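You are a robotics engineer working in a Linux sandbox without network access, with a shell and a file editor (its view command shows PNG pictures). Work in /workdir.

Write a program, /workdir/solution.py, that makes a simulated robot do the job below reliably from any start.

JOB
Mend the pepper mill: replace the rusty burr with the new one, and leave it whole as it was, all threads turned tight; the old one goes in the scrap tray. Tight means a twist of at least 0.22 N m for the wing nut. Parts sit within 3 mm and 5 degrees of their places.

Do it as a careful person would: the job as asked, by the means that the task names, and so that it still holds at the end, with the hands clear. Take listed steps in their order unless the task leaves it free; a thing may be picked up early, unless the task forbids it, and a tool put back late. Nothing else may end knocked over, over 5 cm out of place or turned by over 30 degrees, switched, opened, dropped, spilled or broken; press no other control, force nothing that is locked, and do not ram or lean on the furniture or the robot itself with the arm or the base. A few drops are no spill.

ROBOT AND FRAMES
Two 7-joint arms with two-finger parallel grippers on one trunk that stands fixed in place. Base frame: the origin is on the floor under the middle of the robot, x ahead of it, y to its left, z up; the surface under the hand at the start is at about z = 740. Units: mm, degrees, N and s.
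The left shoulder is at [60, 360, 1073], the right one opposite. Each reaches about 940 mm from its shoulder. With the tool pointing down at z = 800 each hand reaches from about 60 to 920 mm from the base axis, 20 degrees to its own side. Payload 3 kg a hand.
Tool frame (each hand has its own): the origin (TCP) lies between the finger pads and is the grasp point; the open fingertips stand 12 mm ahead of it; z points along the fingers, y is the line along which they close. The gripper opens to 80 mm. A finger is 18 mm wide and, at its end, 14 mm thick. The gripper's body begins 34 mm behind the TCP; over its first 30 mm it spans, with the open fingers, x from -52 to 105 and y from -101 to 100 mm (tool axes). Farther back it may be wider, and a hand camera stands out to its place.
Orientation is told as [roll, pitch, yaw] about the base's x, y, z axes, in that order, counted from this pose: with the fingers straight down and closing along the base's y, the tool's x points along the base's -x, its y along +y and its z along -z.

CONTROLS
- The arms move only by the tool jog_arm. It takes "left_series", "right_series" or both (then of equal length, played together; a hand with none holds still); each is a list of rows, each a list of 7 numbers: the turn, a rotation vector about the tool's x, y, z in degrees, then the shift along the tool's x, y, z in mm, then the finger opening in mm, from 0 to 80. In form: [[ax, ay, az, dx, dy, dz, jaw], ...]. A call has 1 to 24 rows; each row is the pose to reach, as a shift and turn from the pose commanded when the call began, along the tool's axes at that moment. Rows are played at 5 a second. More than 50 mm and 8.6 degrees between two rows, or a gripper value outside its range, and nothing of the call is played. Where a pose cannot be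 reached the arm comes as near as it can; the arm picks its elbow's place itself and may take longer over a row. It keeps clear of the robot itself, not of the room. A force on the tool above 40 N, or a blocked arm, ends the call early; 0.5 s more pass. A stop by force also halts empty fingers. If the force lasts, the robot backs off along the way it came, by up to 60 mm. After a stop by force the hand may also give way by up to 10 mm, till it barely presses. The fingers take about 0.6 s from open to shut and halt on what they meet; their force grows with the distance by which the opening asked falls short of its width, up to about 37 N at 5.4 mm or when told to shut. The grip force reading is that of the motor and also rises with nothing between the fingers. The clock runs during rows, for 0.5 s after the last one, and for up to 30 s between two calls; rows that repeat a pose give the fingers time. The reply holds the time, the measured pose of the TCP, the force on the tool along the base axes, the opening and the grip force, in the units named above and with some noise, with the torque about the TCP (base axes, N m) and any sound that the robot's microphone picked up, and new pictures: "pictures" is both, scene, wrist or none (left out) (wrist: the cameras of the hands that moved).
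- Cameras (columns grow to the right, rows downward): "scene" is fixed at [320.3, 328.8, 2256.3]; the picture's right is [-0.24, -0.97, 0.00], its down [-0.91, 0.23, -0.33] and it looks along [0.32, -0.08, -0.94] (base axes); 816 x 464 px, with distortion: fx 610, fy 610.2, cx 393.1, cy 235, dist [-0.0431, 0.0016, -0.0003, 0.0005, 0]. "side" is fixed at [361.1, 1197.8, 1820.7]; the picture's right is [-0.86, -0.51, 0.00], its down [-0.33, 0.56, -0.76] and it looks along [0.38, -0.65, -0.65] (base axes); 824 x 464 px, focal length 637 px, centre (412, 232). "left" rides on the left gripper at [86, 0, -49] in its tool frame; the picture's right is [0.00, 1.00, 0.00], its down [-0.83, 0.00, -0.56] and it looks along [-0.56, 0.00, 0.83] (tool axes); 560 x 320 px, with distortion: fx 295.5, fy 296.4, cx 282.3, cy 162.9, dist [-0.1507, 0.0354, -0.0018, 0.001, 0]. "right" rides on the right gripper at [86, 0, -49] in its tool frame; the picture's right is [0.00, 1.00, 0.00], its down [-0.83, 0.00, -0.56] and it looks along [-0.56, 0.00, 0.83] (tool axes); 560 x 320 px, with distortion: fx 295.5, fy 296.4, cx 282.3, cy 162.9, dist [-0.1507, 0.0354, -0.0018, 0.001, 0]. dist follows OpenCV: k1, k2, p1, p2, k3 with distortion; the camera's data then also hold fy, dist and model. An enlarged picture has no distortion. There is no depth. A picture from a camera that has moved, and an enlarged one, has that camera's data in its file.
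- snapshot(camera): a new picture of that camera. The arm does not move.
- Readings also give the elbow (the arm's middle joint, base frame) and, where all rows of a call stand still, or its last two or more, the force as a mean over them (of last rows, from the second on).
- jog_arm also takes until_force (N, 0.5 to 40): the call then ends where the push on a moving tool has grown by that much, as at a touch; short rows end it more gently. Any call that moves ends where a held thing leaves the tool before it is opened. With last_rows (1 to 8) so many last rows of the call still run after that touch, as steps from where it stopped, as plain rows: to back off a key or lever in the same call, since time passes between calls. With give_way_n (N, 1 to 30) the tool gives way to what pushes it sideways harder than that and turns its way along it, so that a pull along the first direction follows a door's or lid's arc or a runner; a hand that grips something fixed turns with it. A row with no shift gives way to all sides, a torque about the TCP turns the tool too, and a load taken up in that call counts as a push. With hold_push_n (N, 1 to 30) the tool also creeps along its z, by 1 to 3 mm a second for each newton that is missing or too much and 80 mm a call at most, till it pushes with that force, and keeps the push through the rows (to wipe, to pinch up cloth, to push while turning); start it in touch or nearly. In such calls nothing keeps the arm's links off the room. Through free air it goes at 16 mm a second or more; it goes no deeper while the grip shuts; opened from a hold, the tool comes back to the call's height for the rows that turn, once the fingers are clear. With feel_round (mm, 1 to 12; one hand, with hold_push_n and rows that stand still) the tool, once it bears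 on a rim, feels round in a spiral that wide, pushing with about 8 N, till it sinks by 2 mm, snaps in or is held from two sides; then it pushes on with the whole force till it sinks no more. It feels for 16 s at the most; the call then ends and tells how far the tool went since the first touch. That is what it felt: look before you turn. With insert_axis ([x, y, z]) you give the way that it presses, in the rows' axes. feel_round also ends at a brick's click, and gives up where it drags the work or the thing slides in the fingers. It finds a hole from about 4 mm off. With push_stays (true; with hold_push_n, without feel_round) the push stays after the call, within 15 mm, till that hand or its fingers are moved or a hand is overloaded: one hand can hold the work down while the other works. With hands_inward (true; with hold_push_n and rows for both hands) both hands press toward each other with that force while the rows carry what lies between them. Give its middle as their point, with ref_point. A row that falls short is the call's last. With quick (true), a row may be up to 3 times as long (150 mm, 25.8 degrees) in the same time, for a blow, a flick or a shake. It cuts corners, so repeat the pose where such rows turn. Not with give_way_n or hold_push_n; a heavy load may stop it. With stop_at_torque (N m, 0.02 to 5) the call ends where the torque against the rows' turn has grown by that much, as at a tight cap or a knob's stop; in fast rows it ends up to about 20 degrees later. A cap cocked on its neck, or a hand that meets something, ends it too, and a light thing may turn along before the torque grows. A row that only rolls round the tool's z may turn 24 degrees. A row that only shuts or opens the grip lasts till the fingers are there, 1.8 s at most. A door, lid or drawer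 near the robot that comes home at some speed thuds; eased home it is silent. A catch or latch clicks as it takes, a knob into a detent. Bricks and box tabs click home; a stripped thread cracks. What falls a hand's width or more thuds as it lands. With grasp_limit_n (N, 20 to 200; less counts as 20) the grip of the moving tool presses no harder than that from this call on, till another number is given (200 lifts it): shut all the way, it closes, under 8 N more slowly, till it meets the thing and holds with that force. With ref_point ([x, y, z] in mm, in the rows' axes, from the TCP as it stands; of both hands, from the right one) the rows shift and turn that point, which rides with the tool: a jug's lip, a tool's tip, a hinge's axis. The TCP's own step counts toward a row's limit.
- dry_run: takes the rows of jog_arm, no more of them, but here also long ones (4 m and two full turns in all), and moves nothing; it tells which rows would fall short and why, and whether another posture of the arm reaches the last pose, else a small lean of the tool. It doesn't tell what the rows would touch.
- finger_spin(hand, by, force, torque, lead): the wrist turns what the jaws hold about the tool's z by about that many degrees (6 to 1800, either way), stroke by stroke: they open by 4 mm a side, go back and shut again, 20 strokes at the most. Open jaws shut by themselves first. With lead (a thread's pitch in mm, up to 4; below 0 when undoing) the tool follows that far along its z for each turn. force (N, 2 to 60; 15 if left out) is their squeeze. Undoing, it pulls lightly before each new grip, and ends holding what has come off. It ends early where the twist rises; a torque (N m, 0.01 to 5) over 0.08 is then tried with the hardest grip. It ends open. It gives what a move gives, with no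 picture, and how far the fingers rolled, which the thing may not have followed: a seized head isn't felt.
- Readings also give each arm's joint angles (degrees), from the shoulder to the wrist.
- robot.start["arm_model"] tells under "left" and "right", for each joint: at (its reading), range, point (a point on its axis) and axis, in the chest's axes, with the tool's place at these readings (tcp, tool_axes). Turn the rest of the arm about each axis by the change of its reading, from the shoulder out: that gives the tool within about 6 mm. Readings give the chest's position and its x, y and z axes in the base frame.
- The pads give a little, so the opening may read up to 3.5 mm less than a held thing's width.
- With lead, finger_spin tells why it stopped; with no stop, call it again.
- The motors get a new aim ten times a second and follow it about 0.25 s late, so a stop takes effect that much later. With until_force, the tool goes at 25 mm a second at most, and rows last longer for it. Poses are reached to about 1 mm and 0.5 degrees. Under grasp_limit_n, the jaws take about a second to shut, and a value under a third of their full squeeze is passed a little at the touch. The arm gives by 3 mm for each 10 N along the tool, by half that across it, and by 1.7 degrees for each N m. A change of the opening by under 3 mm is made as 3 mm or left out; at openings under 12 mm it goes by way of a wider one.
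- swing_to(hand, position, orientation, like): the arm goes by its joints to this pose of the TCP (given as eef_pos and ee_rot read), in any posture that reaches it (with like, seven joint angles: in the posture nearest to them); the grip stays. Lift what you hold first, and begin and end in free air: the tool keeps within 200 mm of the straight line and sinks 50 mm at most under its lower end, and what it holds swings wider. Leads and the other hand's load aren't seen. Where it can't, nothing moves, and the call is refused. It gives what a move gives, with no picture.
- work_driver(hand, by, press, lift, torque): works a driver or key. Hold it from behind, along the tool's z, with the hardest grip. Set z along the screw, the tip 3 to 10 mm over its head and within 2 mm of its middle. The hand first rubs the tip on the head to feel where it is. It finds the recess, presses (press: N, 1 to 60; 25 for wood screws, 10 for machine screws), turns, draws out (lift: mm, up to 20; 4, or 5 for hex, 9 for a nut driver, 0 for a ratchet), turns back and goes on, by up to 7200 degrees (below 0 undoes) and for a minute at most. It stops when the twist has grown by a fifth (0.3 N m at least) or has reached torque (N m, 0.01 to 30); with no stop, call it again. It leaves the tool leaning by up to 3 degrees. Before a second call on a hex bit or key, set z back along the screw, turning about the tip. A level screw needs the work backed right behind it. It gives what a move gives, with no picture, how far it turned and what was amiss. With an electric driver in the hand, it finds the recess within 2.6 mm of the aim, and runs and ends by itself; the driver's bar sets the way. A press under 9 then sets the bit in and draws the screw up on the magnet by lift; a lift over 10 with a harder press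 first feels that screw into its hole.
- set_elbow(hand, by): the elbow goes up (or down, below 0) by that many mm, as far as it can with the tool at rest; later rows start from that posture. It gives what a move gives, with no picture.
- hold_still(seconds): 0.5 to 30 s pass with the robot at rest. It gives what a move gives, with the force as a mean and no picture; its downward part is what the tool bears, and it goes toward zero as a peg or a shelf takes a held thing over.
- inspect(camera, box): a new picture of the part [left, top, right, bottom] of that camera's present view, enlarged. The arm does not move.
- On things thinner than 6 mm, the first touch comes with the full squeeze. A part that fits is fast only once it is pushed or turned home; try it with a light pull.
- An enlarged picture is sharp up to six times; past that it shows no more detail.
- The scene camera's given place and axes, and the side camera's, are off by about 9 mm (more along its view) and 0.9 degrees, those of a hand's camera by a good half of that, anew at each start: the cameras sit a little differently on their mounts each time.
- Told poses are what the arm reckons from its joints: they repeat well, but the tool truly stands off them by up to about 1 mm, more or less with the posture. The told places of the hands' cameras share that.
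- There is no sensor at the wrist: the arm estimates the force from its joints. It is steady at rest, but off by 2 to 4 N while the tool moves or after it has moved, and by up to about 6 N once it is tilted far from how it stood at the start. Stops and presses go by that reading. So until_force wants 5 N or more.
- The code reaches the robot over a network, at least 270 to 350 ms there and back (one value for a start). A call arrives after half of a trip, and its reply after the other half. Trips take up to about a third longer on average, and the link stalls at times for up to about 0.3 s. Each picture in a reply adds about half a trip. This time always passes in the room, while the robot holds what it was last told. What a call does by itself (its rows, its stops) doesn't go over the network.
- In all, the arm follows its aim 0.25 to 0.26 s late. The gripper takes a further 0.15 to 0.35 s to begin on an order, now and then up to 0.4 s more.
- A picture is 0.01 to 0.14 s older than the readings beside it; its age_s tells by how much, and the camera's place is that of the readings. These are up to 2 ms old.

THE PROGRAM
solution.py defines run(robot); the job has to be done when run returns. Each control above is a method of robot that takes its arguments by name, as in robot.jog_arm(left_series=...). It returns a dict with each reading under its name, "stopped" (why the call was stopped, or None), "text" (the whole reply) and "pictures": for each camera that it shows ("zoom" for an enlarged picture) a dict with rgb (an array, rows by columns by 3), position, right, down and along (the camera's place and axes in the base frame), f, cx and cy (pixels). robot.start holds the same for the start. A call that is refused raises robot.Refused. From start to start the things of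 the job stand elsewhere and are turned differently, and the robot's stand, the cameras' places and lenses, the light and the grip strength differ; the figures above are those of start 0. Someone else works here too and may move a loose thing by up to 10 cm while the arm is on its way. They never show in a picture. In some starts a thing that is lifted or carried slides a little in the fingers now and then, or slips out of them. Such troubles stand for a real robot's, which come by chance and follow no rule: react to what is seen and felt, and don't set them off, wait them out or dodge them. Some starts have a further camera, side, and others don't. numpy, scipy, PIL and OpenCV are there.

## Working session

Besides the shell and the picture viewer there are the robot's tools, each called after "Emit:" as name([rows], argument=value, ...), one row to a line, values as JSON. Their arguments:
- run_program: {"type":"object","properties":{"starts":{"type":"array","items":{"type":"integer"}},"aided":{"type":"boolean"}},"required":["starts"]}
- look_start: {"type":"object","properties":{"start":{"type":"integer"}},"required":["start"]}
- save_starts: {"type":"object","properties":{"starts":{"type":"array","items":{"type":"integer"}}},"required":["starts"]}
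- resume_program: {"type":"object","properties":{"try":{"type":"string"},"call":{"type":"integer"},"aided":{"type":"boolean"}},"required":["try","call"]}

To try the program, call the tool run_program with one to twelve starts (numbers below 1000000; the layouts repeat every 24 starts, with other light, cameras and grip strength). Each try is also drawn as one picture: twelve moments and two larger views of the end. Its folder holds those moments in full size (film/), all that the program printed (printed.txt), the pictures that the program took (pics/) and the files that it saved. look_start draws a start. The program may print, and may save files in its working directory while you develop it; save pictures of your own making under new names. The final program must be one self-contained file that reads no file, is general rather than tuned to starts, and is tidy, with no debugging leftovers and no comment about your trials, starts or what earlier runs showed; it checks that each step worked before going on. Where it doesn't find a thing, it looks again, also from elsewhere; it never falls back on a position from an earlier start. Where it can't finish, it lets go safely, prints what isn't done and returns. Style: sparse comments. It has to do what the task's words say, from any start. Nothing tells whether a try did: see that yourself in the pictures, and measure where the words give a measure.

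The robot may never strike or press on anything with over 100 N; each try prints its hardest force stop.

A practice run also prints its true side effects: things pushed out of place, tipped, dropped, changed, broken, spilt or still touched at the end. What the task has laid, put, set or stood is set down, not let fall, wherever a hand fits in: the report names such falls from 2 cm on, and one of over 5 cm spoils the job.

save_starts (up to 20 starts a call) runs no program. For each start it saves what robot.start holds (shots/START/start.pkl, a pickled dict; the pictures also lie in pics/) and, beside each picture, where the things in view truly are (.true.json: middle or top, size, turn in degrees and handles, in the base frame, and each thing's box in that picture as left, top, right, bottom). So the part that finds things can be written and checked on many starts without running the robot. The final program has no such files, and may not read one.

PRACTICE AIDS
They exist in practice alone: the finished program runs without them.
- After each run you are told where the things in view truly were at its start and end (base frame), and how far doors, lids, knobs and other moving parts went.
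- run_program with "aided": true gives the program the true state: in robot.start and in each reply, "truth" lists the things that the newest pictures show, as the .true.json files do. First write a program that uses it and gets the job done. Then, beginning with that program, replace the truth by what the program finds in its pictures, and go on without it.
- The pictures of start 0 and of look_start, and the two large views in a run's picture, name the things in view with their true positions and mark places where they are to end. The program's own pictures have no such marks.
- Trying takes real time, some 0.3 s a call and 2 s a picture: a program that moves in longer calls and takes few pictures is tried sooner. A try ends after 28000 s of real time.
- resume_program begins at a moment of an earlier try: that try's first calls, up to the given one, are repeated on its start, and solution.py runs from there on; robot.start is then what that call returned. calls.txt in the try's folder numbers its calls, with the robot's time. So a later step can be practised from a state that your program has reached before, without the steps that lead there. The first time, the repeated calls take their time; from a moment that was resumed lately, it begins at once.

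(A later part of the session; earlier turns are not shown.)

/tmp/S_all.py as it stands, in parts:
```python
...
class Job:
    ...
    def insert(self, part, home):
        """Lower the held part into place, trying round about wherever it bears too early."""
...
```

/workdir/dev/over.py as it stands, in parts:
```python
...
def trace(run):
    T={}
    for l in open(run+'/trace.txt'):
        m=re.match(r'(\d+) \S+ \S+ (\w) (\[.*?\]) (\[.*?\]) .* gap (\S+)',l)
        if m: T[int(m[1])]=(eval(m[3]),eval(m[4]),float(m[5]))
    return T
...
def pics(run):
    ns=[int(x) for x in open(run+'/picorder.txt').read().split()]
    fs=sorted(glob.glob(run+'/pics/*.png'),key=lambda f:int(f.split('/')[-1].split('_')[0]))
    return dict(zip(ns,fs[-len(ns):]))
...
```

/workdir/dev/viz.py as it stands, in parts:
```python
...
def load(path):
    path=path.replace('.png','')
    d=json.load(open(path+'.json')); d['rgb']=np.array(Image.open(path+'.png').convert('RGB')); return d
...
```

View /workdir/runs/034_start8/film.png

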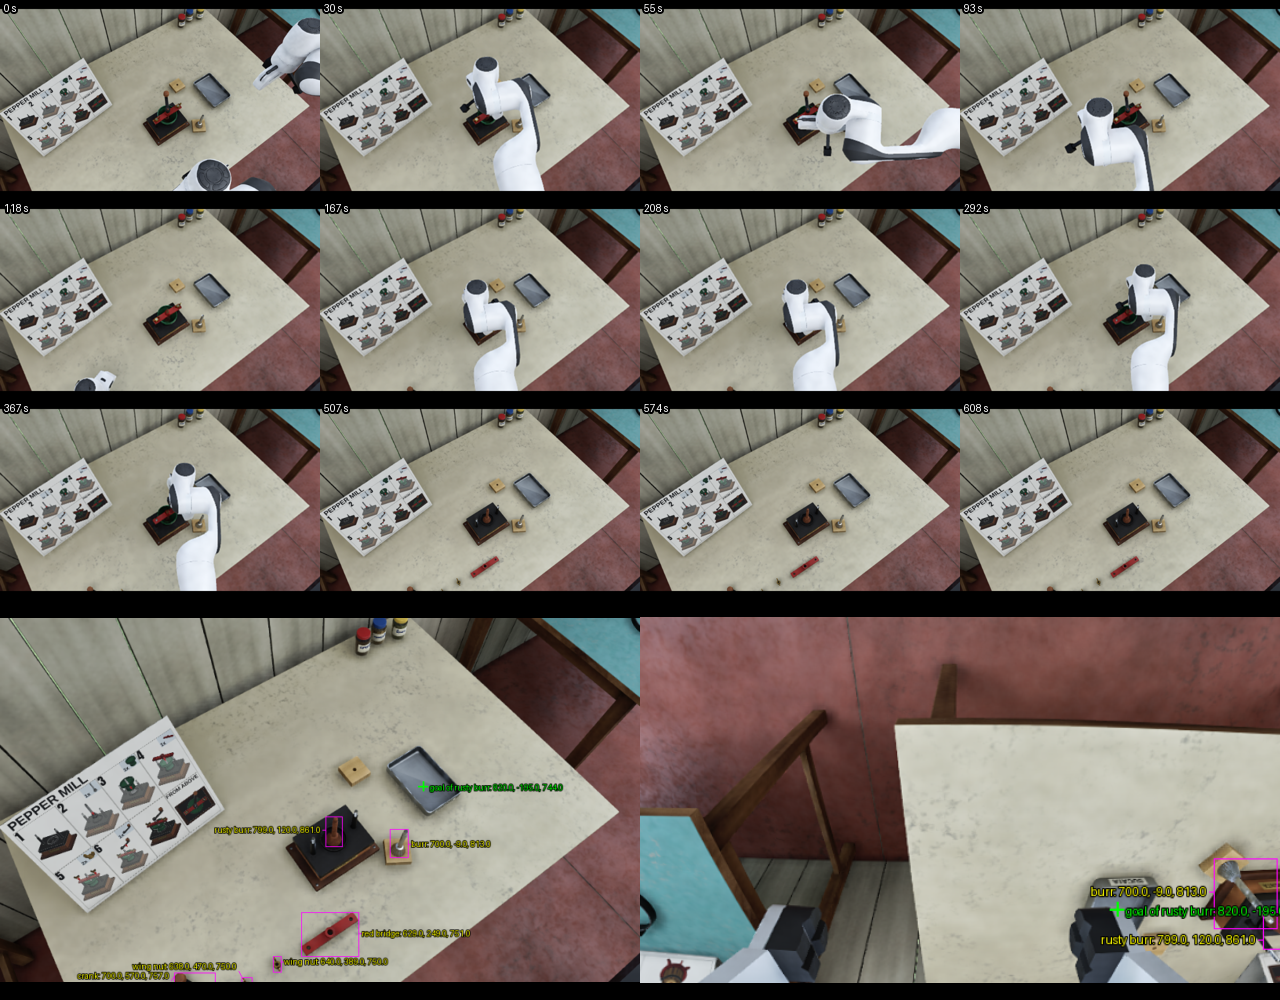

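```bash
cd /workdir && grep -n "hopper" runs/034_start1/log.txt | head -40; cat runs/034_start1/picorder.txt | sed -n 1,70p | tr '\n' ';'; cat dev/over.py | head -40
```

```text
3:   3    5.3       truth green hopper (800.0, 120.0, 840.0) -90.00 0 (808.0, 872.0)
83: 177  414.3 ===== 5 take off the hopper
85: 180  420.5 place for hopper [780.3 340.1 740.8 | 0.0 0.0 -73.6]
86: 180  420.5 grip hopper [800.3 120.1 808.8 | 0.0 0.0 -89.9] 5.35
87: 183  427.0 sighted hopper [800.4 120.8 808.8 | 0.0 0.0 -89.9] 0.56 [800.3 120.1 808.8 | 0.0 0.0 -89.9]
88: 189  436.7 clasp hopper 4.20 T[756.4 122.3 877.5 | -0.2 -45.3 -89.8] T[756.4 122.8 877.3 | 0.0 -45.0 -89.9]
89: 194  446.9       truth green hopper (780.0, 340.0, 811.0) -73.00 1 (778.0, 845.0)
90: 194  446.9 hold hopper T[47.2 43.7 50.8 | -0.2 44.1 -1.0] 0.64 [-2.4 -43.5 -69.4 | -0.7 -0.7 -179.4] [-2.1 -44.0 -68.6 | -0.1 0.2 179.8]
91: 197  452.8 set down hopper -0.33
95: 205  471.5       truth green hopper (780.0, 340.0, 772.0) -74.00 0 (740.0, 804.0)
113: 253  563.5 ===== 9 put on the hopper
114: 253  563.5 grip hopper [779.9 340.1 740.8 | 0.0 0.0 -73.8] 30.00
115: 256  570.0 sighted hopper [780.3 339.9 740.8 | 0.0 0.0 -73.8] 0.71 [779.9 340.1 740.8 | 0.0 0.0 -73.8]
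116: 259  576.2 clasp hopper 4.20 T[737.5 329.7 809.3 | -0.1 -44.9 -73.8] T[737.5 329.5 809.3 | 0.0 -45.0 -73.8]
117: 260  577.8 mount hopper [800.3 120.1 808.8 | 0.0 0.0 -89.9] 5.35
118: 263  582.8       truth green hopper (799.0, 118.0, 975.0) -92.00 2 (942.0, 1008.0)
119: 263  582.8 hold hopper T[47.4 42.7 50.4 | -0.1 44.1 -1.8] 0.89 [-2.2 -42.7 -69.2 | -1.1 -1.0 -178.7] [-2.6 -44.0 -68.7 | 0.0 0.0 179.9]
120: 269  596.5 insert hopper 0.37 [0. 0. 0.] 0
121: 275  605.1       truth green hopper (800.0, 119.0, 840.0) -93.00 0 (808.0, 872.0)
122: 277  609.7 seated hopper [800.5 119.6 809.0 | -0.2 0.3 -89.7] 0.92 [0.5 0.2 0.3 | -0.2 0.3 0.3]
158: 369  831.7       truth green hopper (801.0, 119.0, 840.0) -93.00 1 (807.0, 874.0)
189: 430  988.4       truth green hopper (801.0, 119.0, 840.0) -93.00 0 (808.0, 872.0)
3;5;8;11;13;15;17;19;23;25;27;30;35;38;41;51;61;64;100;109;112;148;157;160;171;180;183;194;205;217;225;231;242;251;253;256;263;275;277;280;290;301;303;306;314;369;371;374;382;430;432;468;478;489;491;494;"""over.py RUN [pattern|numbers...] -> /tmp/m1.png with model outlines"""
import sys,glob,pickle,re; sys.path.insert(0,'/workdir/dev')
from viz import *; S=lib()
def notes(run):
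    out=[]
    with open(run+'/notes.pkl','rb') as f:
        while True:
            try: out.append(pickle.load(f))
            except Exception: return out
def trace(run):
    T={}
    for l in open(run+'/trace.txt'):
        m=re.match(r'(\d+) \S+ \S+ (\w) (\[.*?\]) (\[.*?\]) .* gap (\S+)',l)
        if m: T[int(m[1])]=(eval(m[3]),eval(m[4]),float(m[5]))
    return T
SOL={'crank':S.CRANK,'nut':S.NUT,'bridge':S.BRIDGE,'hopper':S.HOPPER,'rusty':S.burr_solids('rust'),'new burr':S.burr_solids('steel'),'block':S.STOCK,'tray':S.TRAY}
def pics(run):
    ns=[int(x) for x in open(run+'/picorder.txt').read().split()]
    fs=sorted(glob.glob(run+'/pics/*.png'),key=lambda f:int(f.split('/')[-1].split('_')[0]))
    return dict(zip(ns,fs[-len(ns):]))
def getview(run,n):
    st=pickle.load(open(sorted(glob.glob(run+'/state*.pkl'))[-1],'rb'))
    f=pics(run)[n]
    side=f.split('_')[-1][:-4]
    if side not in('left','right'): return S.View(load(f),np.eye(4)),None
    a=st[4][side=='right']; v=S.View(load(f),a['fix'],a['tint'])
    p,r,g=trace(run)[n]; tool=S.tool_at(p,r[2],r[1],r[0]); v.fingers=[(S.fingers(g),tool)]
    return v,tool
if __name__=='__main__':
    run=glob.glob('/workdir/runs/'+sys.argv[1]+'*')[0]; ims=[]; N=notes(run)
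    want=[int(a) for a in sys.argv[2:] if a.isdigit()] or sorted({n for n,t,v in N if re.search(sys.argv[2],t) and n in pics(run)})
    for n in want:
        v,tool=getview(run,n); items=[]
        for k,t,vals in N:
            sol=[SOL[x] for x in SOL if x in t]
            if k==n and sol and 'truth' not in t and not t.startswith(('home','place')) and vals and getattr(vals[0],'shape',0)==(4,4):
                items.append((sol[0],tool@vals[0] if t.startswith('hold') else vals[0]))
        im=draw(S,v,items,1 if len(want)>4 else 1.5); cv2.putText(im,str(n),(3,14),0,0.5,(255,255,0),1); ims.append(im)
    sheet(ims,'/tmp/m1.png',3 if len(want)>4 else 2)
```

```bash
cd /workdir && python - <<'E'
import sys; sys.path.insert(0,'dev')
from over import *
run='/workdir/runs/034_start1'; P=pics(run)
ims=[cv2.resize(cv2.imread(P[n]),None,fx=1.6,fy=1.6,interpolation=cv2.INTER_CUBIC) for n in (183,205,256,275)]
cv2.imwrite('/tmp/m1.png',np.vstack([np.hstack(ims[:2]),np.hstack(ims[2:])]))
E
```

```text
(no output)
```

View /tmp/m1.png

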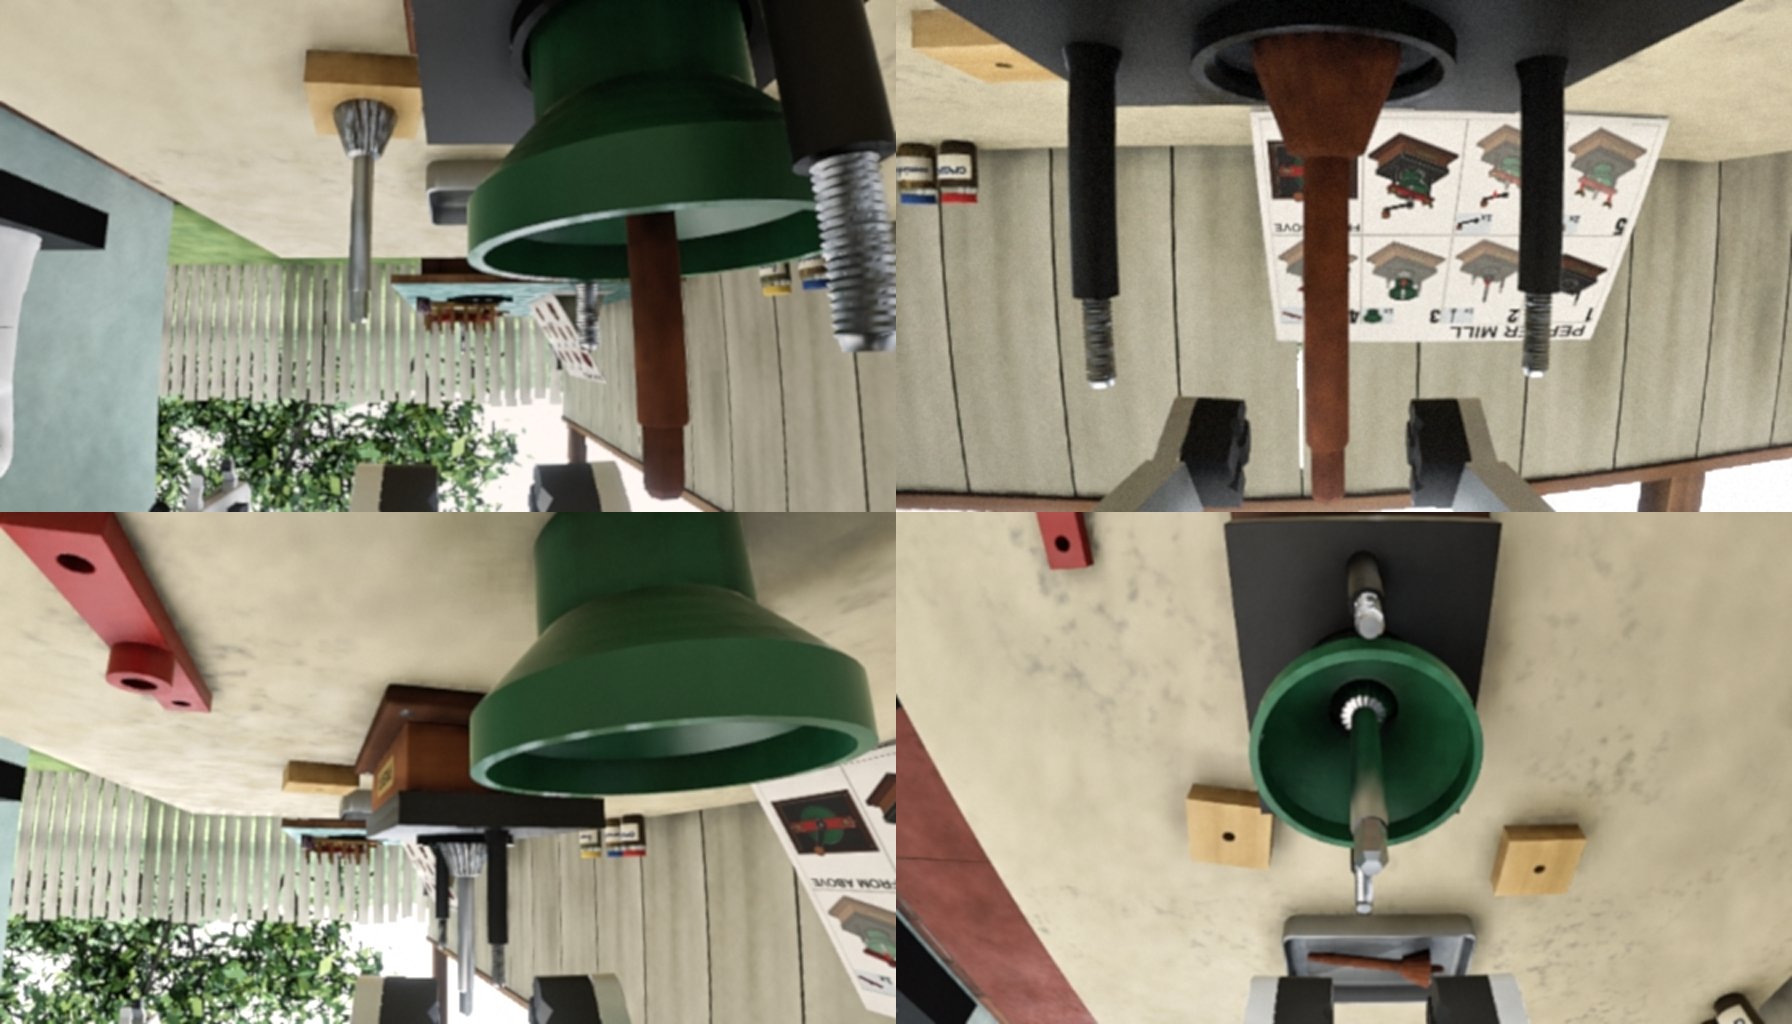

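```bash
cd /workdir && for d in runs/028* runs/029* runs/030* runs/031* runs/032* runs/034*; do grep -h -A6 "SLIPPED" $d/log.txt 2>/dev/null | grep -E "SLIPPED|truth" | cut -c1-120 | sed "s|^|$(basename $d) |" ; done | head -70; cat dev/inject.py; cat dev/build.py
```

```text
028_start2  260  561.7 SLIPPED hopper [800.2 118.8 941.1 | 0.2 -0.0 -90.3]
028_start2  261  561.7       truth burr (800.0, 120.0, 861.0) -107.00 0 (793.0, 929.0)
028_start2  261  561.7       truth green hopper (800.0, 120.0, 840.0) -122.00 0 (808.0, 872.0)
028_start5  138  346.5 SLIPPED wing nut [796.8 59.9 944.1 | -0.3 0.1 77.8]
028_start5  139  346.5       truth wing nut (714.0, -8.0, 747.0) 148.00 120 (734.0, 760.0)
028_start6   42   91.4 SLIPPED crank [712.4 480.4 944.8 | -0.0 -0.2 19.9]
028_start6   43   91.4       truth crank (651.0, 443.0, 752.0) -1.00 90 (740.0, 765.0)
028_start6   43   91.4       truth rusty burr (799.0, 120.0, 861.0) -90.00 0 (793.0, 929.0)
032_start0  174  417.8 SLIPPED bridge [730.2 359.6 759.9 | 0.2 0.1 -80.3]
032_start0  178  426.2       truth red bridge (729.0, 359.0, 751.0) -80.00 0 (740.0, 762.0)
032_start0  196  461.0 SLIPPED bridge [729.5 358.1 848.6 | 0.1 -0.1 -80.3]
032_start0  200  468.9       truth red bridge (704.0, 356.0, 751.0) -81.00 0 (740.0, 762.0)
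032_start0  219  506.7       truth red bridge (656.0, 359.0, 1064.0) 0.00 15 (1034.0, 1093.0)
034_start13  143  367.8 SLIPPED wing nut [796.2 61.1 945.3 | 0.2 -0.2 77.8]
034_start13  147  374.0       truth wing nut (693.0, 0.0, 750.0) 36.00 0 (740.0, 761.0)
034_start6  288  648.2 SLIPPED bridge [629.7 249.6 765.5 | -0.2 0.2 -91.2]
034_start6  292  656.5       truth red bridge (628.0, 250.0, 751.0) -92.00 0 (740.0, 762.0)
034_start7   99  251.8 SLIPPED wing nut [640.4 468.0 945.5 | -0.2 -0.2 20.5]
034_start7  103  257.5       truth wing nut (651.0, 443.0, 750.0) -150.00 0 (740.0, 761.0)
034_start7  198  481.6 SLIPPED hopper [780.2 340.0 782.3 | 0.6 -0.4 -73.5]
034_start7  202  489.5       truth green hopper (736.0, 297.0, 777.0) -77.00 70 (705.0, 849.0)
034_start8  193  471.5 SLIPPED hopper [789.5 239.5 947.2 | 0.1 -0.1 -81.3]
034_start8  196  477.7       truth green hopper (161.0, 89.0, 86.0) -65.00 77 (23.0, 150.0)
034_start8  211  516.8       truth green hopper (161.0, 89.0, 86.0) -66.00 77 (23.0, 150.0)
# DEV: let go of carried parts at random, to practise the recovery
import time as _time
INJECT = dict(rate=1 / 70, most=5)
_rng = np.random.default_rng(int(_time.time() * 1000) % 2 ** 31)
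_Base = Logged


class Logged(_Base):
    drops = 0

    def jog_arm(self, **kw):
        plain = _Base.__getattr__(self, "jog_arm")
        side = "left" if "left_series" in kw else "right"
        rows, job = kw[side + "_series"], self.__dict__.get("job")
        held = [p for p in job.parts if p.arm is not None and p.arm.side == side] if job else []
        if (held and held[0].arm.width is not None and len(kw) == 1 and len(rows) >= 3 and all(r[6] == 0 for r in rows)
                and np.linalg.norm(rows[-1][3:6]) > 18 and Logged.drops < INJECT["most"]
                and INJECT.get("only", "") in held[0].name and _rng.random() < INJECT["rate"] * len(rows)):
            k = int(_rng.integers(1, len(rows)))
            Logged.drops += 1
            plain(**{side + "_series": rows[:k]})
            note("INJECT " + held[0].name)
            jaw = float(held[0].arm.width + 8)
            plain(**{side + "_series": [[0, 0, 0, 0, 0, 0, jaw]] * 3})
            return plain(**{side + "_series": [[0, 0, 0, 0, 0, 0, 0]] * 3})
        return plain(**kw)
"""build.py [final | RUN STEP] [+file.py ...]  (+file: appended dev code)"""
import sys,glob,pickle,re
extra=[a[1:] for a in sys.argv[1:] if a[0]=='+']; args=[a for a in sys.argv[1:] if a[0]!='+']
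src=''.join(open(f).read() for f in sorted(glob.glob('/workdir/dev/src/*.py')))
if args==['final']:
    src=''.join(l for l in src.splitlines(True) if '#DEV' not in l)
else:
    state=None
    if len(args)==2:
        raw=open(glob.glob('/workdir/runs/%s*/state%02d.pkl'%(args[0],int(args[1])))[0],'rb').read()
        print('resume at call',pickle.loads(raw)[1]); state=raw.hex()
    src+=open('/workdir/dev/devlog.py').read()+'\nRESUME=%r\n'%state
    for f in extra: src+='\n'+open('/workdir/dev/'+f).read()
compile(src,'solution.py','exec')
open('/workdir/solution.py','w').write(src); print(len(src.splitlines()),'lines')
```

```bash
cd /workdir && for k in "seated crank" "seated wing" "seated bridge" "seated hopper" "seated new" "hold crank" "hold wing" "hold bridge" "hold hopper" "hold new" "sighted crank" "sighted wing" "sighted bridge" "sighted hopper" "sighted rusty" "sighted block" " mill " "right camera" " tray " " block "; do echo -n "$k: "; grep -h "$k" runs/034*/log.txt | grep -v -E "truth|=====" | sed -E 's/^[^]]*\] ([0-9.]+).*/\1/' | sort -n | head -12 | tr '\n' ' '; echo; done; grep -h "tight " runs/034*/log.txt | grep -v ===== | awk '{print $4,$5}' | tr '\n' ';'; grep -h insert runs/034*/log.txt | awk '{print $4,$5,$6}' | tr '\n' ';'
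```

```text
seated crank: 0.89 0.89 0.90 0.90 0.90 0.92 0.92 
seated wing: 0.47 0.51 0.58 0.58 0.59 0.64 0.64 0.64 0.65 0.68 0.72 0.73 
seated bridge: 0.68 0.72 0.78 0.81 0.82 0.86 0.90 
seated hopper: 0.82 0.91 0.92 0.92 0.92 0.93 0.95 
seated new: 0.60 0.69 0.72 0.72 0.73 0.73 0.79 0.80 
hold crank: 0.81 0.82 0.85 0.85 0.86 0.88 0.89 0.90 0.90 0.90 0.91 0.92 
hold wing: 0.56 0.64 0.65 0.67 0.71 0.77 0.78 0.79 0.83 0.86 0.87 0.88 
hold bridge: 0.91 0.92 0.94 0.95 0.96 0.96 0.96 0.98 0.98 0.98 0.99 0.99 
hold hopper: 0.57 0.61 0.64 0.68 0.69 0.72 0.75 0.76 0.77 0.83 0.84 0.86 
hold new: 0.66 0.66 0.69 0.72 0.73 0.74 0.76 0.78 
sighted crank: 0.86 0.87 0.89 0.90 0.90 0.91 0.92 0.92 0.97 0.98 0.98 0.98 
sighted wing: 0.43 0.43 0.44 0.45 0.45 0.51 0.55 0.56 0.57 0.58 0.62 0.63 
sighted bridge: 0.59 0.67 0.68 0.70 0.78 0.80 0.84 0.85 0.94 0.95 0.96 0.97 
sighted hopper: 0.47 0.50 0.50 0.53 0.56 0.58 0.63 0.67 0.69 0.70 0.71 0.72 
sighted rusty: 0.12 0.62 0.69 0.77 0.90 0.91 0.91 0.91 0.92 0.92 0.94 0.95 
sighted block: 0.83 0.85 0.86 0.91 0.91 0.91 0.96 
 mill : 0.64 0.66 0.67 0.69 0.70 0.72 0.73 0.75 
right camera: 0.60 0.63 0.63 0.63 0.64 0.64 0.70 0.71 
 tray : 0.66 0.68 0.70 0.73 0.74 0.76 0.77 0.78 0.79 0.79 0.79 0.80 
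 block : 0.77 0.82 0.83 0.85 0.86 0.86 0.87 0.89 0.89 0.89 0.90 0.90 
1.17 -0.07;0.97 0.00;1.10 0.12;1.02 0.01;0.32 0.32;0.57 0.02;1.07 0.09;1.18 0.24;1.14 0.11;1.34 0.38;0.68 -0.06;0.51 -0.19;1.41 -0.15;0.62 -0.14;1.34 -0.18;0.71 0.00;0.98 0.06;0.88 -0.01;1.01 0.05;0.41 -0.09;0.67 0.02;1.01 0.02;1.20 0.01;1.02 -0.06;1.26 0.01;1.38 -0.18;0.96 -0.08;1.34 -0.01;1.22 0.33;0.62 0.27;1.03 0.25;1.36 0.16;1.15 0.40;new burr 0.86;hopper 0.37 [0.;bridge 0.15 [0.;wing nut 7.94;wing nut 8.04;crank 0.95 [0.;new burr 0.17;hopper 0.14 [0.;bridge 0.59 [0.;wing nut 7.51;wing nut 7.64;crank 15.25 [0.;crank 15.45 [0.;crank 15.45 [0.;crank 15.05 [0.;crank 0.35 [0.;new burr 0.75;hopper -0.20 [0.;bridge 0.07 [0.;wing nut 6.81;wing nut 6.95;crank 0.56 [0.;new burr -0.84;new burr -0.86;hopper -0.24 [0.;bridge -0.52 [0.;wing nut 7.04;wing nut 7.21;crank 15.50 [0.;crank 14.80 [0.;crank 16.30 [0.;crank -0.00 [0.;new burr 1.22;hopper 0.14 [0.;bridge 0.65 [0.;wing nut 7.92;wing nut 8.22;crank 16.00 [0.;crank 1.60 [0.;new burr 0.84;hopper 0.14 [0.;bridge 0.99 [0.;wing nut 8.14;wing nut 7.02;crank 15.76 [0.;crank 15.86 [0.;crank 15.86 [0.;crank 0.86 [0.;new burr 0.12;hopper 0.37 [0.;bridge 0.90 [0.;wing nut 7.91;wing nut 8.24;crank 16.44 [0.;crank 16.34 [0.;crank 16.34 [0.;crank 1.64 [0.;
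```

```bash
cd /workdir && grep -n -E "new burr|block" runs/034_start17/log.txt | cut -c1-220; awk '$1>=256 && $1<=276' runs/034_start17/trace.txt | cut -c1-260; cat dev/devlog.py
```

```text
1:   0    0.0 ===== 0 find the mill, the tray and the new burr
9:   5   10.8       truth spindle block (666.0, 15.0, 750.0) -66.00 0 (740.0, 760.0)
10:   5   10.8       truth spindle block (950.0, -60.0, 750.0) -90.00 0 (740.0, 760.0)
18:  35   79.4 block [952.8 -60.9 740.0 | 0.0 0.0 88.9] 0.87 0.78 0.82
19:  35   79.4 block [666.2 15.5 740.0 | 0.0 0.0 24.9] 0.86 0.60 0.06
103: 233  541.1 ===== 8 put in the new burr
104: 233  541.1 grip new burr [666.2 15.5 745.0 | 0.0 0.0 -20.1] 30.00
105: 238  557.3 sighted block [665.1 15.8 740.0 | 0.0 0.0 24.5] 0.85
106: 244  568.6 clasp new burr 11.90 T[665.0 15.8 849.0 | -0.4 -25.2 -20.7] T[665.1 15.8 849.0 | 0.0 -25.0 -20.5]
107: 245  570.3 mount new burr [799.3 120.4 794.9 | 0.0 0.0 -10.1] 12.86
109: 249  577.2 hold new burr T[43.5 0.5 93.4 | 0.0 25.0 0.0] 0.66 [-0.2 -0.2 -103.1 | -0.2 -0.1 179.9] [-0.2 0.0 -104.3 | -0.2 -0.1 179.9]
110: 252  583.8 insert new burr -0.84 [0. 0. 0.] 0
112: 260  599.0 seated new burr [799.4 120.3 791.5 | 0.2 -0.1 -9.9] 0.72 [0.2 -0.1 -3.4 | 0.2 -0.1 0.3]
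113: 271  618.5 BLOCKED new burr the left hand cannot get to [ 774.  116. 1004.]
114: 271  618.5 grip new burr [799.5 120.9 794.0 | 0.1 -0.0 -10.1] 12.51
115: 274  623.7 sighted new burr [799.2 120.7 794.0 | 0.1 -0.0 -10.1] 0.72 [799.5 120.9 794.0 | 0.1 -0.0 -10.1]
116: 280  634.1 clasp new burr 11.90 T[799.6 120.0 898.8 | 0.2 -25.0 -10.2] T[799.2 120.6 898.0 | 0.1 -25.0 -10.1]
117: 281  635.9 mount new burr [799.3 120.4 794.9 | 0.0 0.0 -10.1] 12.86
119: 283  638.0 hold new burr T[44.4 -0.1 95.0 | 0.0 25.0 0.0] 0.69 [0.1 -0.3 -104.9 | 0.2 -0.0 -179.9] [0.1 -0.1 -104.2 | 0.2 -0.0 -179.9]
120: 288  648.6 insert new burr -0.86 [0. 0. 0.] 0
122: 296  664.5 seated new burr [799.4 120.3 791.8 | 0.2 -0.4 -9.9] 0.69 [0.2 -0.1 -3.1 | 0.2 -0.4 0.2]
256 589.8 jog_arm l [784.7, 122.5, 991.1] [0.1, -25.0, -10.1] F[0.5, -0.1, 0.5] T[0.15, 0.06, -0.19] gap 39.8  J[-122, -44, 131, 91, 44, 38, -15]
257 593.1 jog_arm l [799.4, 137.8, 990.9] [-0.2, 0.2, -90.1] F[-0.5, -1.2, 0.1] T[0.22, -0.04, -0.04] gap 39.8  J[-141, -57, 136, 54, 36, 81, -86]
258 594.2 jog_arm l [799.3, 137.7, 990.9] [-0.2, 0.2, -90.0] F[-0.5, -1.3, 0.0] T[0.22, -0.03, -0.05] gap 39.8  J[-141, -57, 136, 54, 36, 81, -86]
259 597.9 jog_arm l [781.8, 121.0, 991.6] [-0.2, 0.0, -0.1] F[0.2, -0.2, 1.3] T[0.05, -0.02, -0.02] gap 39.8  J[-132, -58, 124, 61, 46, 81, 1]
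260 599.0 jog_arm l [781.7, 121.0, 991.5] [-0.2, 0.0, -0.1] F[-0.1, 0.1, 0.9] T[-0.02, -0.08, -0.02] gap 39.8  J[-132, -58, 124, 61, 46, 81, 1]
261 602.8 jog_arm l [799.2, 101.8, 991.4] [0.0, -0.3, 89.9] F[-0.5, -0.5, 0.6] T[0.13, -0.01, -0.01] gap 39.8  J[-136, -68, 116, 46, 56, 89, 94]
262 603.8 jog_arm l [799.2, 102.0, 991.3] [0.0, -0.3, 90.2] F[-0.5, -1.0, 0.5] T[0.15, -0.01, -0.03] gap 39.8  J[-136, -68, 116, 46, 56, 89, 94]
263 607.2 jog_arm l [789.1, 107.9, 994.1] [-0.2, 7.1, 13.5] F[0.0, -1.6, 0.9] T[0.22, -0.08, -0.13] gap 39.8  J[-150, -71, 126, 25, 53, 100, 24]
264 608.6 jog_arm l [786.2, 107.7, 994.9] [-0.4, 7.4, 6.0] F[-1.5, 0.3, -0.6] T[-0.04, -0.19, -0.07] gap 39.8  J[-150, -70, 126, 25, 52, 101, 17]
265 610.0 jog_arm l [783.1, 108.0, 994.1] [-0.9, 8.0, -1.1] F[-0.1, -0.9, 1.1] T[0.13, -0.09, -0.12] gap 39.8  J[-149, -69, 130, 27, 48, 100, 10]
266 611.7 jog_arm l [781.7, 108.7, 994.8] [-1.1, 8.3, -6.1] F[-2.0, -0.5, -0.9] T[0.05, -0.19, -0.15] gap 39.8  J[-153, -65, 150, 29, 29, 97, 7]
267 613.0 jog_arm l [779.1, 109.6, 994.6] [-1.1, 8.7, -13.5] F[-0.1, -1.3, -1.4] T[0.13, -0.05, -0.04] gap 39.8  J[-155, -64, 158, 29, 21, 98, 2]
268 614.3 jog_arm l [776.8, 109.5, 993.8] [-1.0, 9.2, -17.0] F[-0.3, 0.6, 0.5] T[-0.05, -0.07, -0.09] gap 39.8  J[-155, -64, 160, 29, 19, 98, -2]
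269 615.7 jog_arm l [775.1, 109.8, 993.9] [-0.9, 9.5, -21.4] F[-1.8, -1.1, -0.1] T[0.01, -0.26, -0.06] gap 39.8  J[-154, -63, 159, 31, 18, 98, -6]
270 617.1 jog_arm l [772.3, 111.1, 994.1] [-1.1, 10.3, -29.3] F[-0.8, -1.0, 0.1] T[0.16, -0.15, -0.04] gap 39.8  J[-155, -64, 160, 28, 17, 99, -13]
271 618.5 jog_arm l [770.3, 111.8, 994.1] [-1.1, 11.1, -37.0] F[-2.5, 0.0, -0.6] T[0.02, -0.26, -0.14] gap 39.8  J[-155, -66, 160, 24, 16, 102, -20]
272 620.8 jog_arm l [785.1, 124.0, 989.9] [0.2, -25.2, -10.2] F[1.5, -0.4, 2.6] T[0.2, 0.36, -0.11] gap 39.8  J[-127, -40, 139, 93, 34, 34, -11]
273 622.6 jog_arm l [784.2, 123.7, 955.5] [0.0, -24.6, -10.1] F[0.9, 0.1, 0.6] T[0.08, 0.15, -0.09] gap 39.8  J[-129, -42, 141, 93, 37, 32, -13]
274 623.7 jog_arm l [784.2, 123.6, 955.5] [0.0, -24.6, -10.1] F[0.9, 0.1, 0.5] T[0.08, 0.14, -0.1] gap 39.8  J[-128, -42, 141, 93, 37, 32, -13]
275 625.2 jog_arm l [799.5, 120.9, 922.7] [0.2, -25.2, -10.2] F[0.2, 0.3, 2.2] T[0.09, 0.12, -0.13] gap 39.8  J[-131, -48, 143, 89, 40, 30, -14]
276 628.3 jog_arm l [799.2, 119.9, 898.6] [0.2, -25.3, -10.2] F[1.2, 0.3, 2.8] T[0.13, 0.3, -0.12] gap 39.8  J[-130, -51, 142, 88, 45, 29, -17]


# ---------------------------------------------------------------- DEV ONLY
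import pickle, json, os, traceback
np.set_printoptions(precision=1, suppress=True, linewidth=220)
LOG = {"n": 0, "t": 0.0, "file": None, "truth": {}}


def _fmt(x):
    if isinstance(x, np.ndarray) and x.shape == (4, 4):
        flipped = x[2, 2] < 0
        r = Rotation.from_matrix(x[:3, :3] @ (DOWN if flipped else np.eye(3))).as_euler("xyz", degrees=True)
        return "%s[%.1f %.1f %.1f | %.1f %.1f %.1f]" % ("T" if flipped else "", *x[:3, 3], *r)
    if isinstance(x, (float, np.floating)):
        return "%.2f" % x
    return str(x)


def note(tag, *values):
    if LOG["file"] is None:
        LOG["file"] = open("log.txt", "w")
    LOG["file"].write("%4d %6.1f %s %s\n" % (LOG["n"], LOG["t"], tag, " ".join(_fmt(v) for v in values)))
    LOG["file"].flush()
    with open("notes.pkl", "ab") as f:
        pickle.dump((LOG["n"], tag, [str(v) if isinstance(v, Exception) else v for v in values]), f)


class Logged:
    def __init__(self, robot):
        self._r = robot
        self.start, self.Refused = robot.start, robot.Refused

    def __getattr__(self, name):
        def call(**kw):
            out = getattr(self._r, name)(**kw)
            LOG["n"] += 1
            LOG["t"] = out.get("time_s", LOG["t"])
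            with open("trace.txt", "a") as f:
                side = "right" if "right_series" in kw or kw.get("camera") == "right" or kw.get("hand") == "right" else "left"
                f.write("%d %.1f %s %s %s %s F%s T%s gap %s %s J%s\n" % (LOG["n"], LOG["t"], name, side[0], out.get(side + "_eef_pos"), out.get(side + "_ee_rot"),
                        out.get(side + "_contact_force"), out.get(side + "_wrist_torque"), out.get(side + "_finger_gap"), (out.get("stopped") or "")[:110], [round(a) for a in out.get(side + "_joint angles", [])]))
            s = out.get("stopped")
            if s and "as was asked" not in s and "amount asked" not in s:
                note("STOP", s)
            for l in out.get("text", "").splitlines():
                if l.startswith("heard"):
                    note("SOUND", l[:100])
            if out.get("pictures"):
                open("picorder.txt", "a").write("%d\n" % LOG["n"] * len(out["pictures"]))
                for t in out.get("truth", []):
                    key = t["name"]
                    if "top" in t or key == "leaflet":
                        continue
                    line = (tuple(t.get("centre", t.get("top"))), t.get("yaw"), t.get("tilt"), tuple(t.get("foot_top_z", ())))
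                    if line not in LOG["truth"].setdefault(key, []):
                        LOG["truth"][key] = LOG["truth"][key][-(2 if key in ("wing nut", "spindle block") else 0) or len(LOG["truth"][key]):] + [line]
                        note("      truth", key, *line)
            return out
        return call


def checkpoint(job, index, name):
    note("=====", index, name)
    state = {k: v for k, v in vars(job).items() if k in ("mill", "tray", "block", "spare_block", "strokes", "table")}
    parts = [{k: v for k, v in vars(p).items() if k in ("home", "pose", "hold", "lost", "done")} for p in job.parts]
    arms = [{k: v for k, v in vars(a).items() if k in ("fix", "tint", "jaw", "width", "easy_joints", "shoulder")} for a in (job.left, job.right)]
    pickle.dump((index, LOG["n"], state, parts, arms), open("state%02d.pkl" % index, "wb"))


def resume(job):
    if RESUME is None:
        return 0
    index, LOG["n"], state, parts, arms = pickle.loads(bytes.fromhex(RESUME))
    vars(job).update(state)
    for p, d in zip(job.parts, parts):
        vars(p).update(d)
    for a, d in zip((job.left, job.right), arms):
        vars(a).update(d)
    return index
```

```bash
cd /workdir && python - <<'E'
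import re,glob,numpy as np,pickle
for d in sorted(glob.glob('runs/03[234]*')):
    for s in 'lr':
        rows=[(int(l.split()[0]),eval(l[l.rindex('J[')+1:])) for l in open(d+'/trace.txt') if l.split()[3]==s and 'J[' in l and not l.rstrip().endswith('J[]')]
        if not rows: continue
        J=np.array([r[1] for r in rows]); n=np.array([r[0] for r in rows])
        bad=n[(np.abs(J[:,2])>90)]
        print(d[5:],s,J.min(0),J.max(0),'flipped calls',(bad.min(),bad.max(),len(bad)) if len(bad) else '')
st=pickle.load(open(glob.glob('shots/0/start.pkl')[0],'rb'))
print(st['arm_model']['left']['range'],st['arm_model']['left']['at'])
E
awk '$1>=222 && $1<=246' runs/034_start17/trace.txt | cut -c1-200 | sed -E 's/F\[.*gap/gap/'
```

```text
034_start1 l [-153  -82  -13   35  -72   13 -208] [ 26  84 153 150  96  99 113] flipped calls (np.int64(156), np.int64(492), 265)
034_start1 r [-152  -83  -16   42  -30    1 -181] [ 35  58 164 150  34  86  85] flipped calls (np.int64(203), np.int64(226), 24)
034_start13 l [-149  -86  -14   37  -67   12 -208] [ 27  83 151 150  98 109 113] flipped calls (np.int64(211), np.int64(586), 339)
034_start13 r [-152  -89  -14   39  -34    2 -183] [ 35  60 164 150  34  88  85] flipped calls (np.int64(212), np.int64(236), 25)
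034_start15 l [-150  -82  -16   33  -67   12 -208] [ 31  84 151 150  97  98 112] flipped calls (np.int64(198), np.int64(502), 277)
034_start15 r [-152  -87  -16   39  -31    2 -180] [ 35  60 164 150  36  88  84] flipped calls (np.int64(199), np.int64(223), 25)
034_start17 l [-155  -81  -13   24  -74   14 -209] [ 26  84 160 149  97 102 114] flipped calls (np.int64(156), np.int64(562), 329)
034_start17 r [-158  -84  -15   38  -33    2 -182] [ 36  60 164 149  48 109  84] flipped calls (np.int64(203), np.int64(234), 32)
034_start6 l [-154  -82  -14   36  -73   14 -208] [ 28  84 150 150  98 102 113] flipped calls (np.int64(201), np.int64(543), 310)
034_start6 r [-152  -82  -19   40  -27    1 -182] [ 37  58 164 150  35  86  84] flipped calls (np.int64(202), np.int64(224), 23)
034_start7 l [-155  -82  -14   36  -74    0 -208] [ 28  84 153 150 101 108 112] flipped calls (np.int64(164), np.int64(548), 314)
034_start7 r [-152  -83  -17   40  -30    1 -180] [ 36  59 164 150  35  87  84] flipped calls (np.int64(211), np.int64(234), 24)
034_start8 l [-149  -65  -14   31  -71   13 -184] [ 28  85 134 149  49 107 113] flipped calls (np.int64(204), np.int64(240), 23)
034_start8 r [-50 -41 -16  40 -31  34 -70] [ 36  59  55 149  16  87  84] flipped calls 
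034_start9 l [-150  -81  -14   36  -71   12 -209] [ 28  84 150 150  97  98 113] flipped calls (np.int64(193), np.int64(513), 294)
034_start9 r [-152  -84  -17   42  -29    1 -182] [ 36  58 164 149  36  85  85] flipped calls (np.int64(194), np.int64(217), 24)
[[-164.0, 164.0], [-99.0, 99.0], [-164.0, 164.0], [6.0, 174.0], [-164.0, 164.0], [-33.0, 179.0], [-209.0, 119.0]] [8.26, -14.0, 8.36, 131.91, 2.31, 62.05, 15.29]
222 516.5 jog_arm r [801.7, -195.7, 820.2] [0.0, 33.1, -179.7] gap 36.5  J[-149, -51, 162, 96, 26, 4, -182]
223 517.7 jog_arm r [801.7, -196.0, 820.0] [0.1, 33.0, -179.7] gap 36.5  J[-148, -51, 162, 96, 26, 4, -182]
224 520.0 jog_arm r [802.3, -195.6, 990.4] [0.1, 33.0, -179.7] gap 36.5  J[-137, -35, 147, 99, 24, 19, -180]
225 523.3 jog_arm r [775.7, -205.5, 1034.0] [0.2, 23.8, 96.2] gap 36.5  J[-127, -56, 118, 66, 24, 80, -94]
226 526.6 jog_arm r [751.1, -215.3, 1079.0] [-0.1, 15.0, 11.6] gap 36.5  J[-150, -55, 133, 41, 34, 109, -11]
227 527.7 jog_arm r [751.4, -215.4, 1079.3] [-0.1, 15.0, 11.8] gap 36.5  J[-150, -55, 133, 41, 34, 109, -11]
228 531.1 jog_arm r [776.4, -117.4, 993.4] [0.1, 0.2, -58.9] gap 36.5  J[-130, -58, 121, 62, 48, 82, 59]
229 532.2 jog_arm r [776.8, -117.8, 993.0] [0.0, 0.2, -58.8] gap 36.5  J[-130, -58, 121, 62, 48, 82, 59]
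230 535.5 jog_arm r [771.2, -218.0, 1012.1] [-0.1, 14.9, 11.2] gap 36.5  J[-150, -62, 130, 41, 40, 104, -12]
231 536.6 jog_arm r [770.9, -218.7, 1011.7] [0.0, 15.0, 11.1] gap 36.5  J[-150, -62, 130, 41, 40, 104, -12]
232 540.0 jog_arm r [833.6, -311.1, 991.9] [0.0, 0.2, 91.7] gap 36.5  J[-154, -58, 133, 53, 38, 82, -101]
233 541.1 jog_arm r [833.4, -311.1, 992.3] [-0.1, 0.2, 91.5] gap 36.5  J[-154, -58, 133, 53, 38, 81, -101]
234 546.3 jog_arm r [833.5, -310.9, 1049.5] [-0.1, 0.2, 91.5] gap 36.5  J[-158, -58, 133, 42, 38, 90, -99]
235 549.8 jog_arm r [379.3, -499.2, 1097.7] [0.4, -0.2, -0.1] gap 36.5  J[-77, -53, 43, 147, 34, 79, -55]
236 554.4 jog_arm l [650.7, 21.5, 991.1] [0.1, -24.7, -20.2] gap 40.0  J[-105, -27, 134, 113, 29, 26, -8]
237 556.2 jog_arm l [652.7, 19.8, 905.4] [-0.1, -25.0, -20.2] gap 40.0  J[-115, -34, 146, 113, 38, 17, -15]
238 557.3 jog_arm l [652.7, 19.9, 905.7] [-0.1, -25.1, -20.2] gap 40.0  J[-115, -34, 146, 113, 38, 17, -15]
239 558.5 jog_arm l [664.8, 15.1, 874.0] [-0.1, -25.1, -20.1] gap 40.0  J[-118, -39, 149, 109, 41, 16, -17]
240 562.0 jog_arm l [665.4, 16.1, 849.0] [-0.2, -25.1, -20.7] gap 40.0  J[-116, -44, 147, 107, 52, 16, -25]
241 564.1 jog_arm l [664.9, 15.5, 848.3] [0.3, -24.9, -20.4] gap 40.0  J[-115, -44, 146, 107, 52, 16, -24]
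242 565.4 jog_arm l [664.8, 15.4, 849.4] [0.3, -24.9, -20.5] gap 40.0  J[-115, -44, 146, 107, 51, 16, -24]
243 566.7 jog_arm l [665.0, 15.7, 849.0] [-0.4, -25.2, -20.7] gap 40.0  J[-116, -43, 148, 107, 52, 16, -26]
244 568.6 jog_arm l [665.0, 15.8, 849.0] [-0.4, -25.2, -20.7] gap 11.9  J[-116, -44, 148, 107, 52, 16, -26]
245 570.3 jog_arm l [665.3, 16.0, 874.1] [-0.4, -25.2, -20.7] gap 11.9  J[-114, -41, 144, 108, 50, 18, -24]
246 572.2 jog_arm l [665.0, 15.5, 1025.0] [-0.4, -25.2, -20.7] gap 11.9  J[-101, -29, 126, 108, 34, 32, -12]
```

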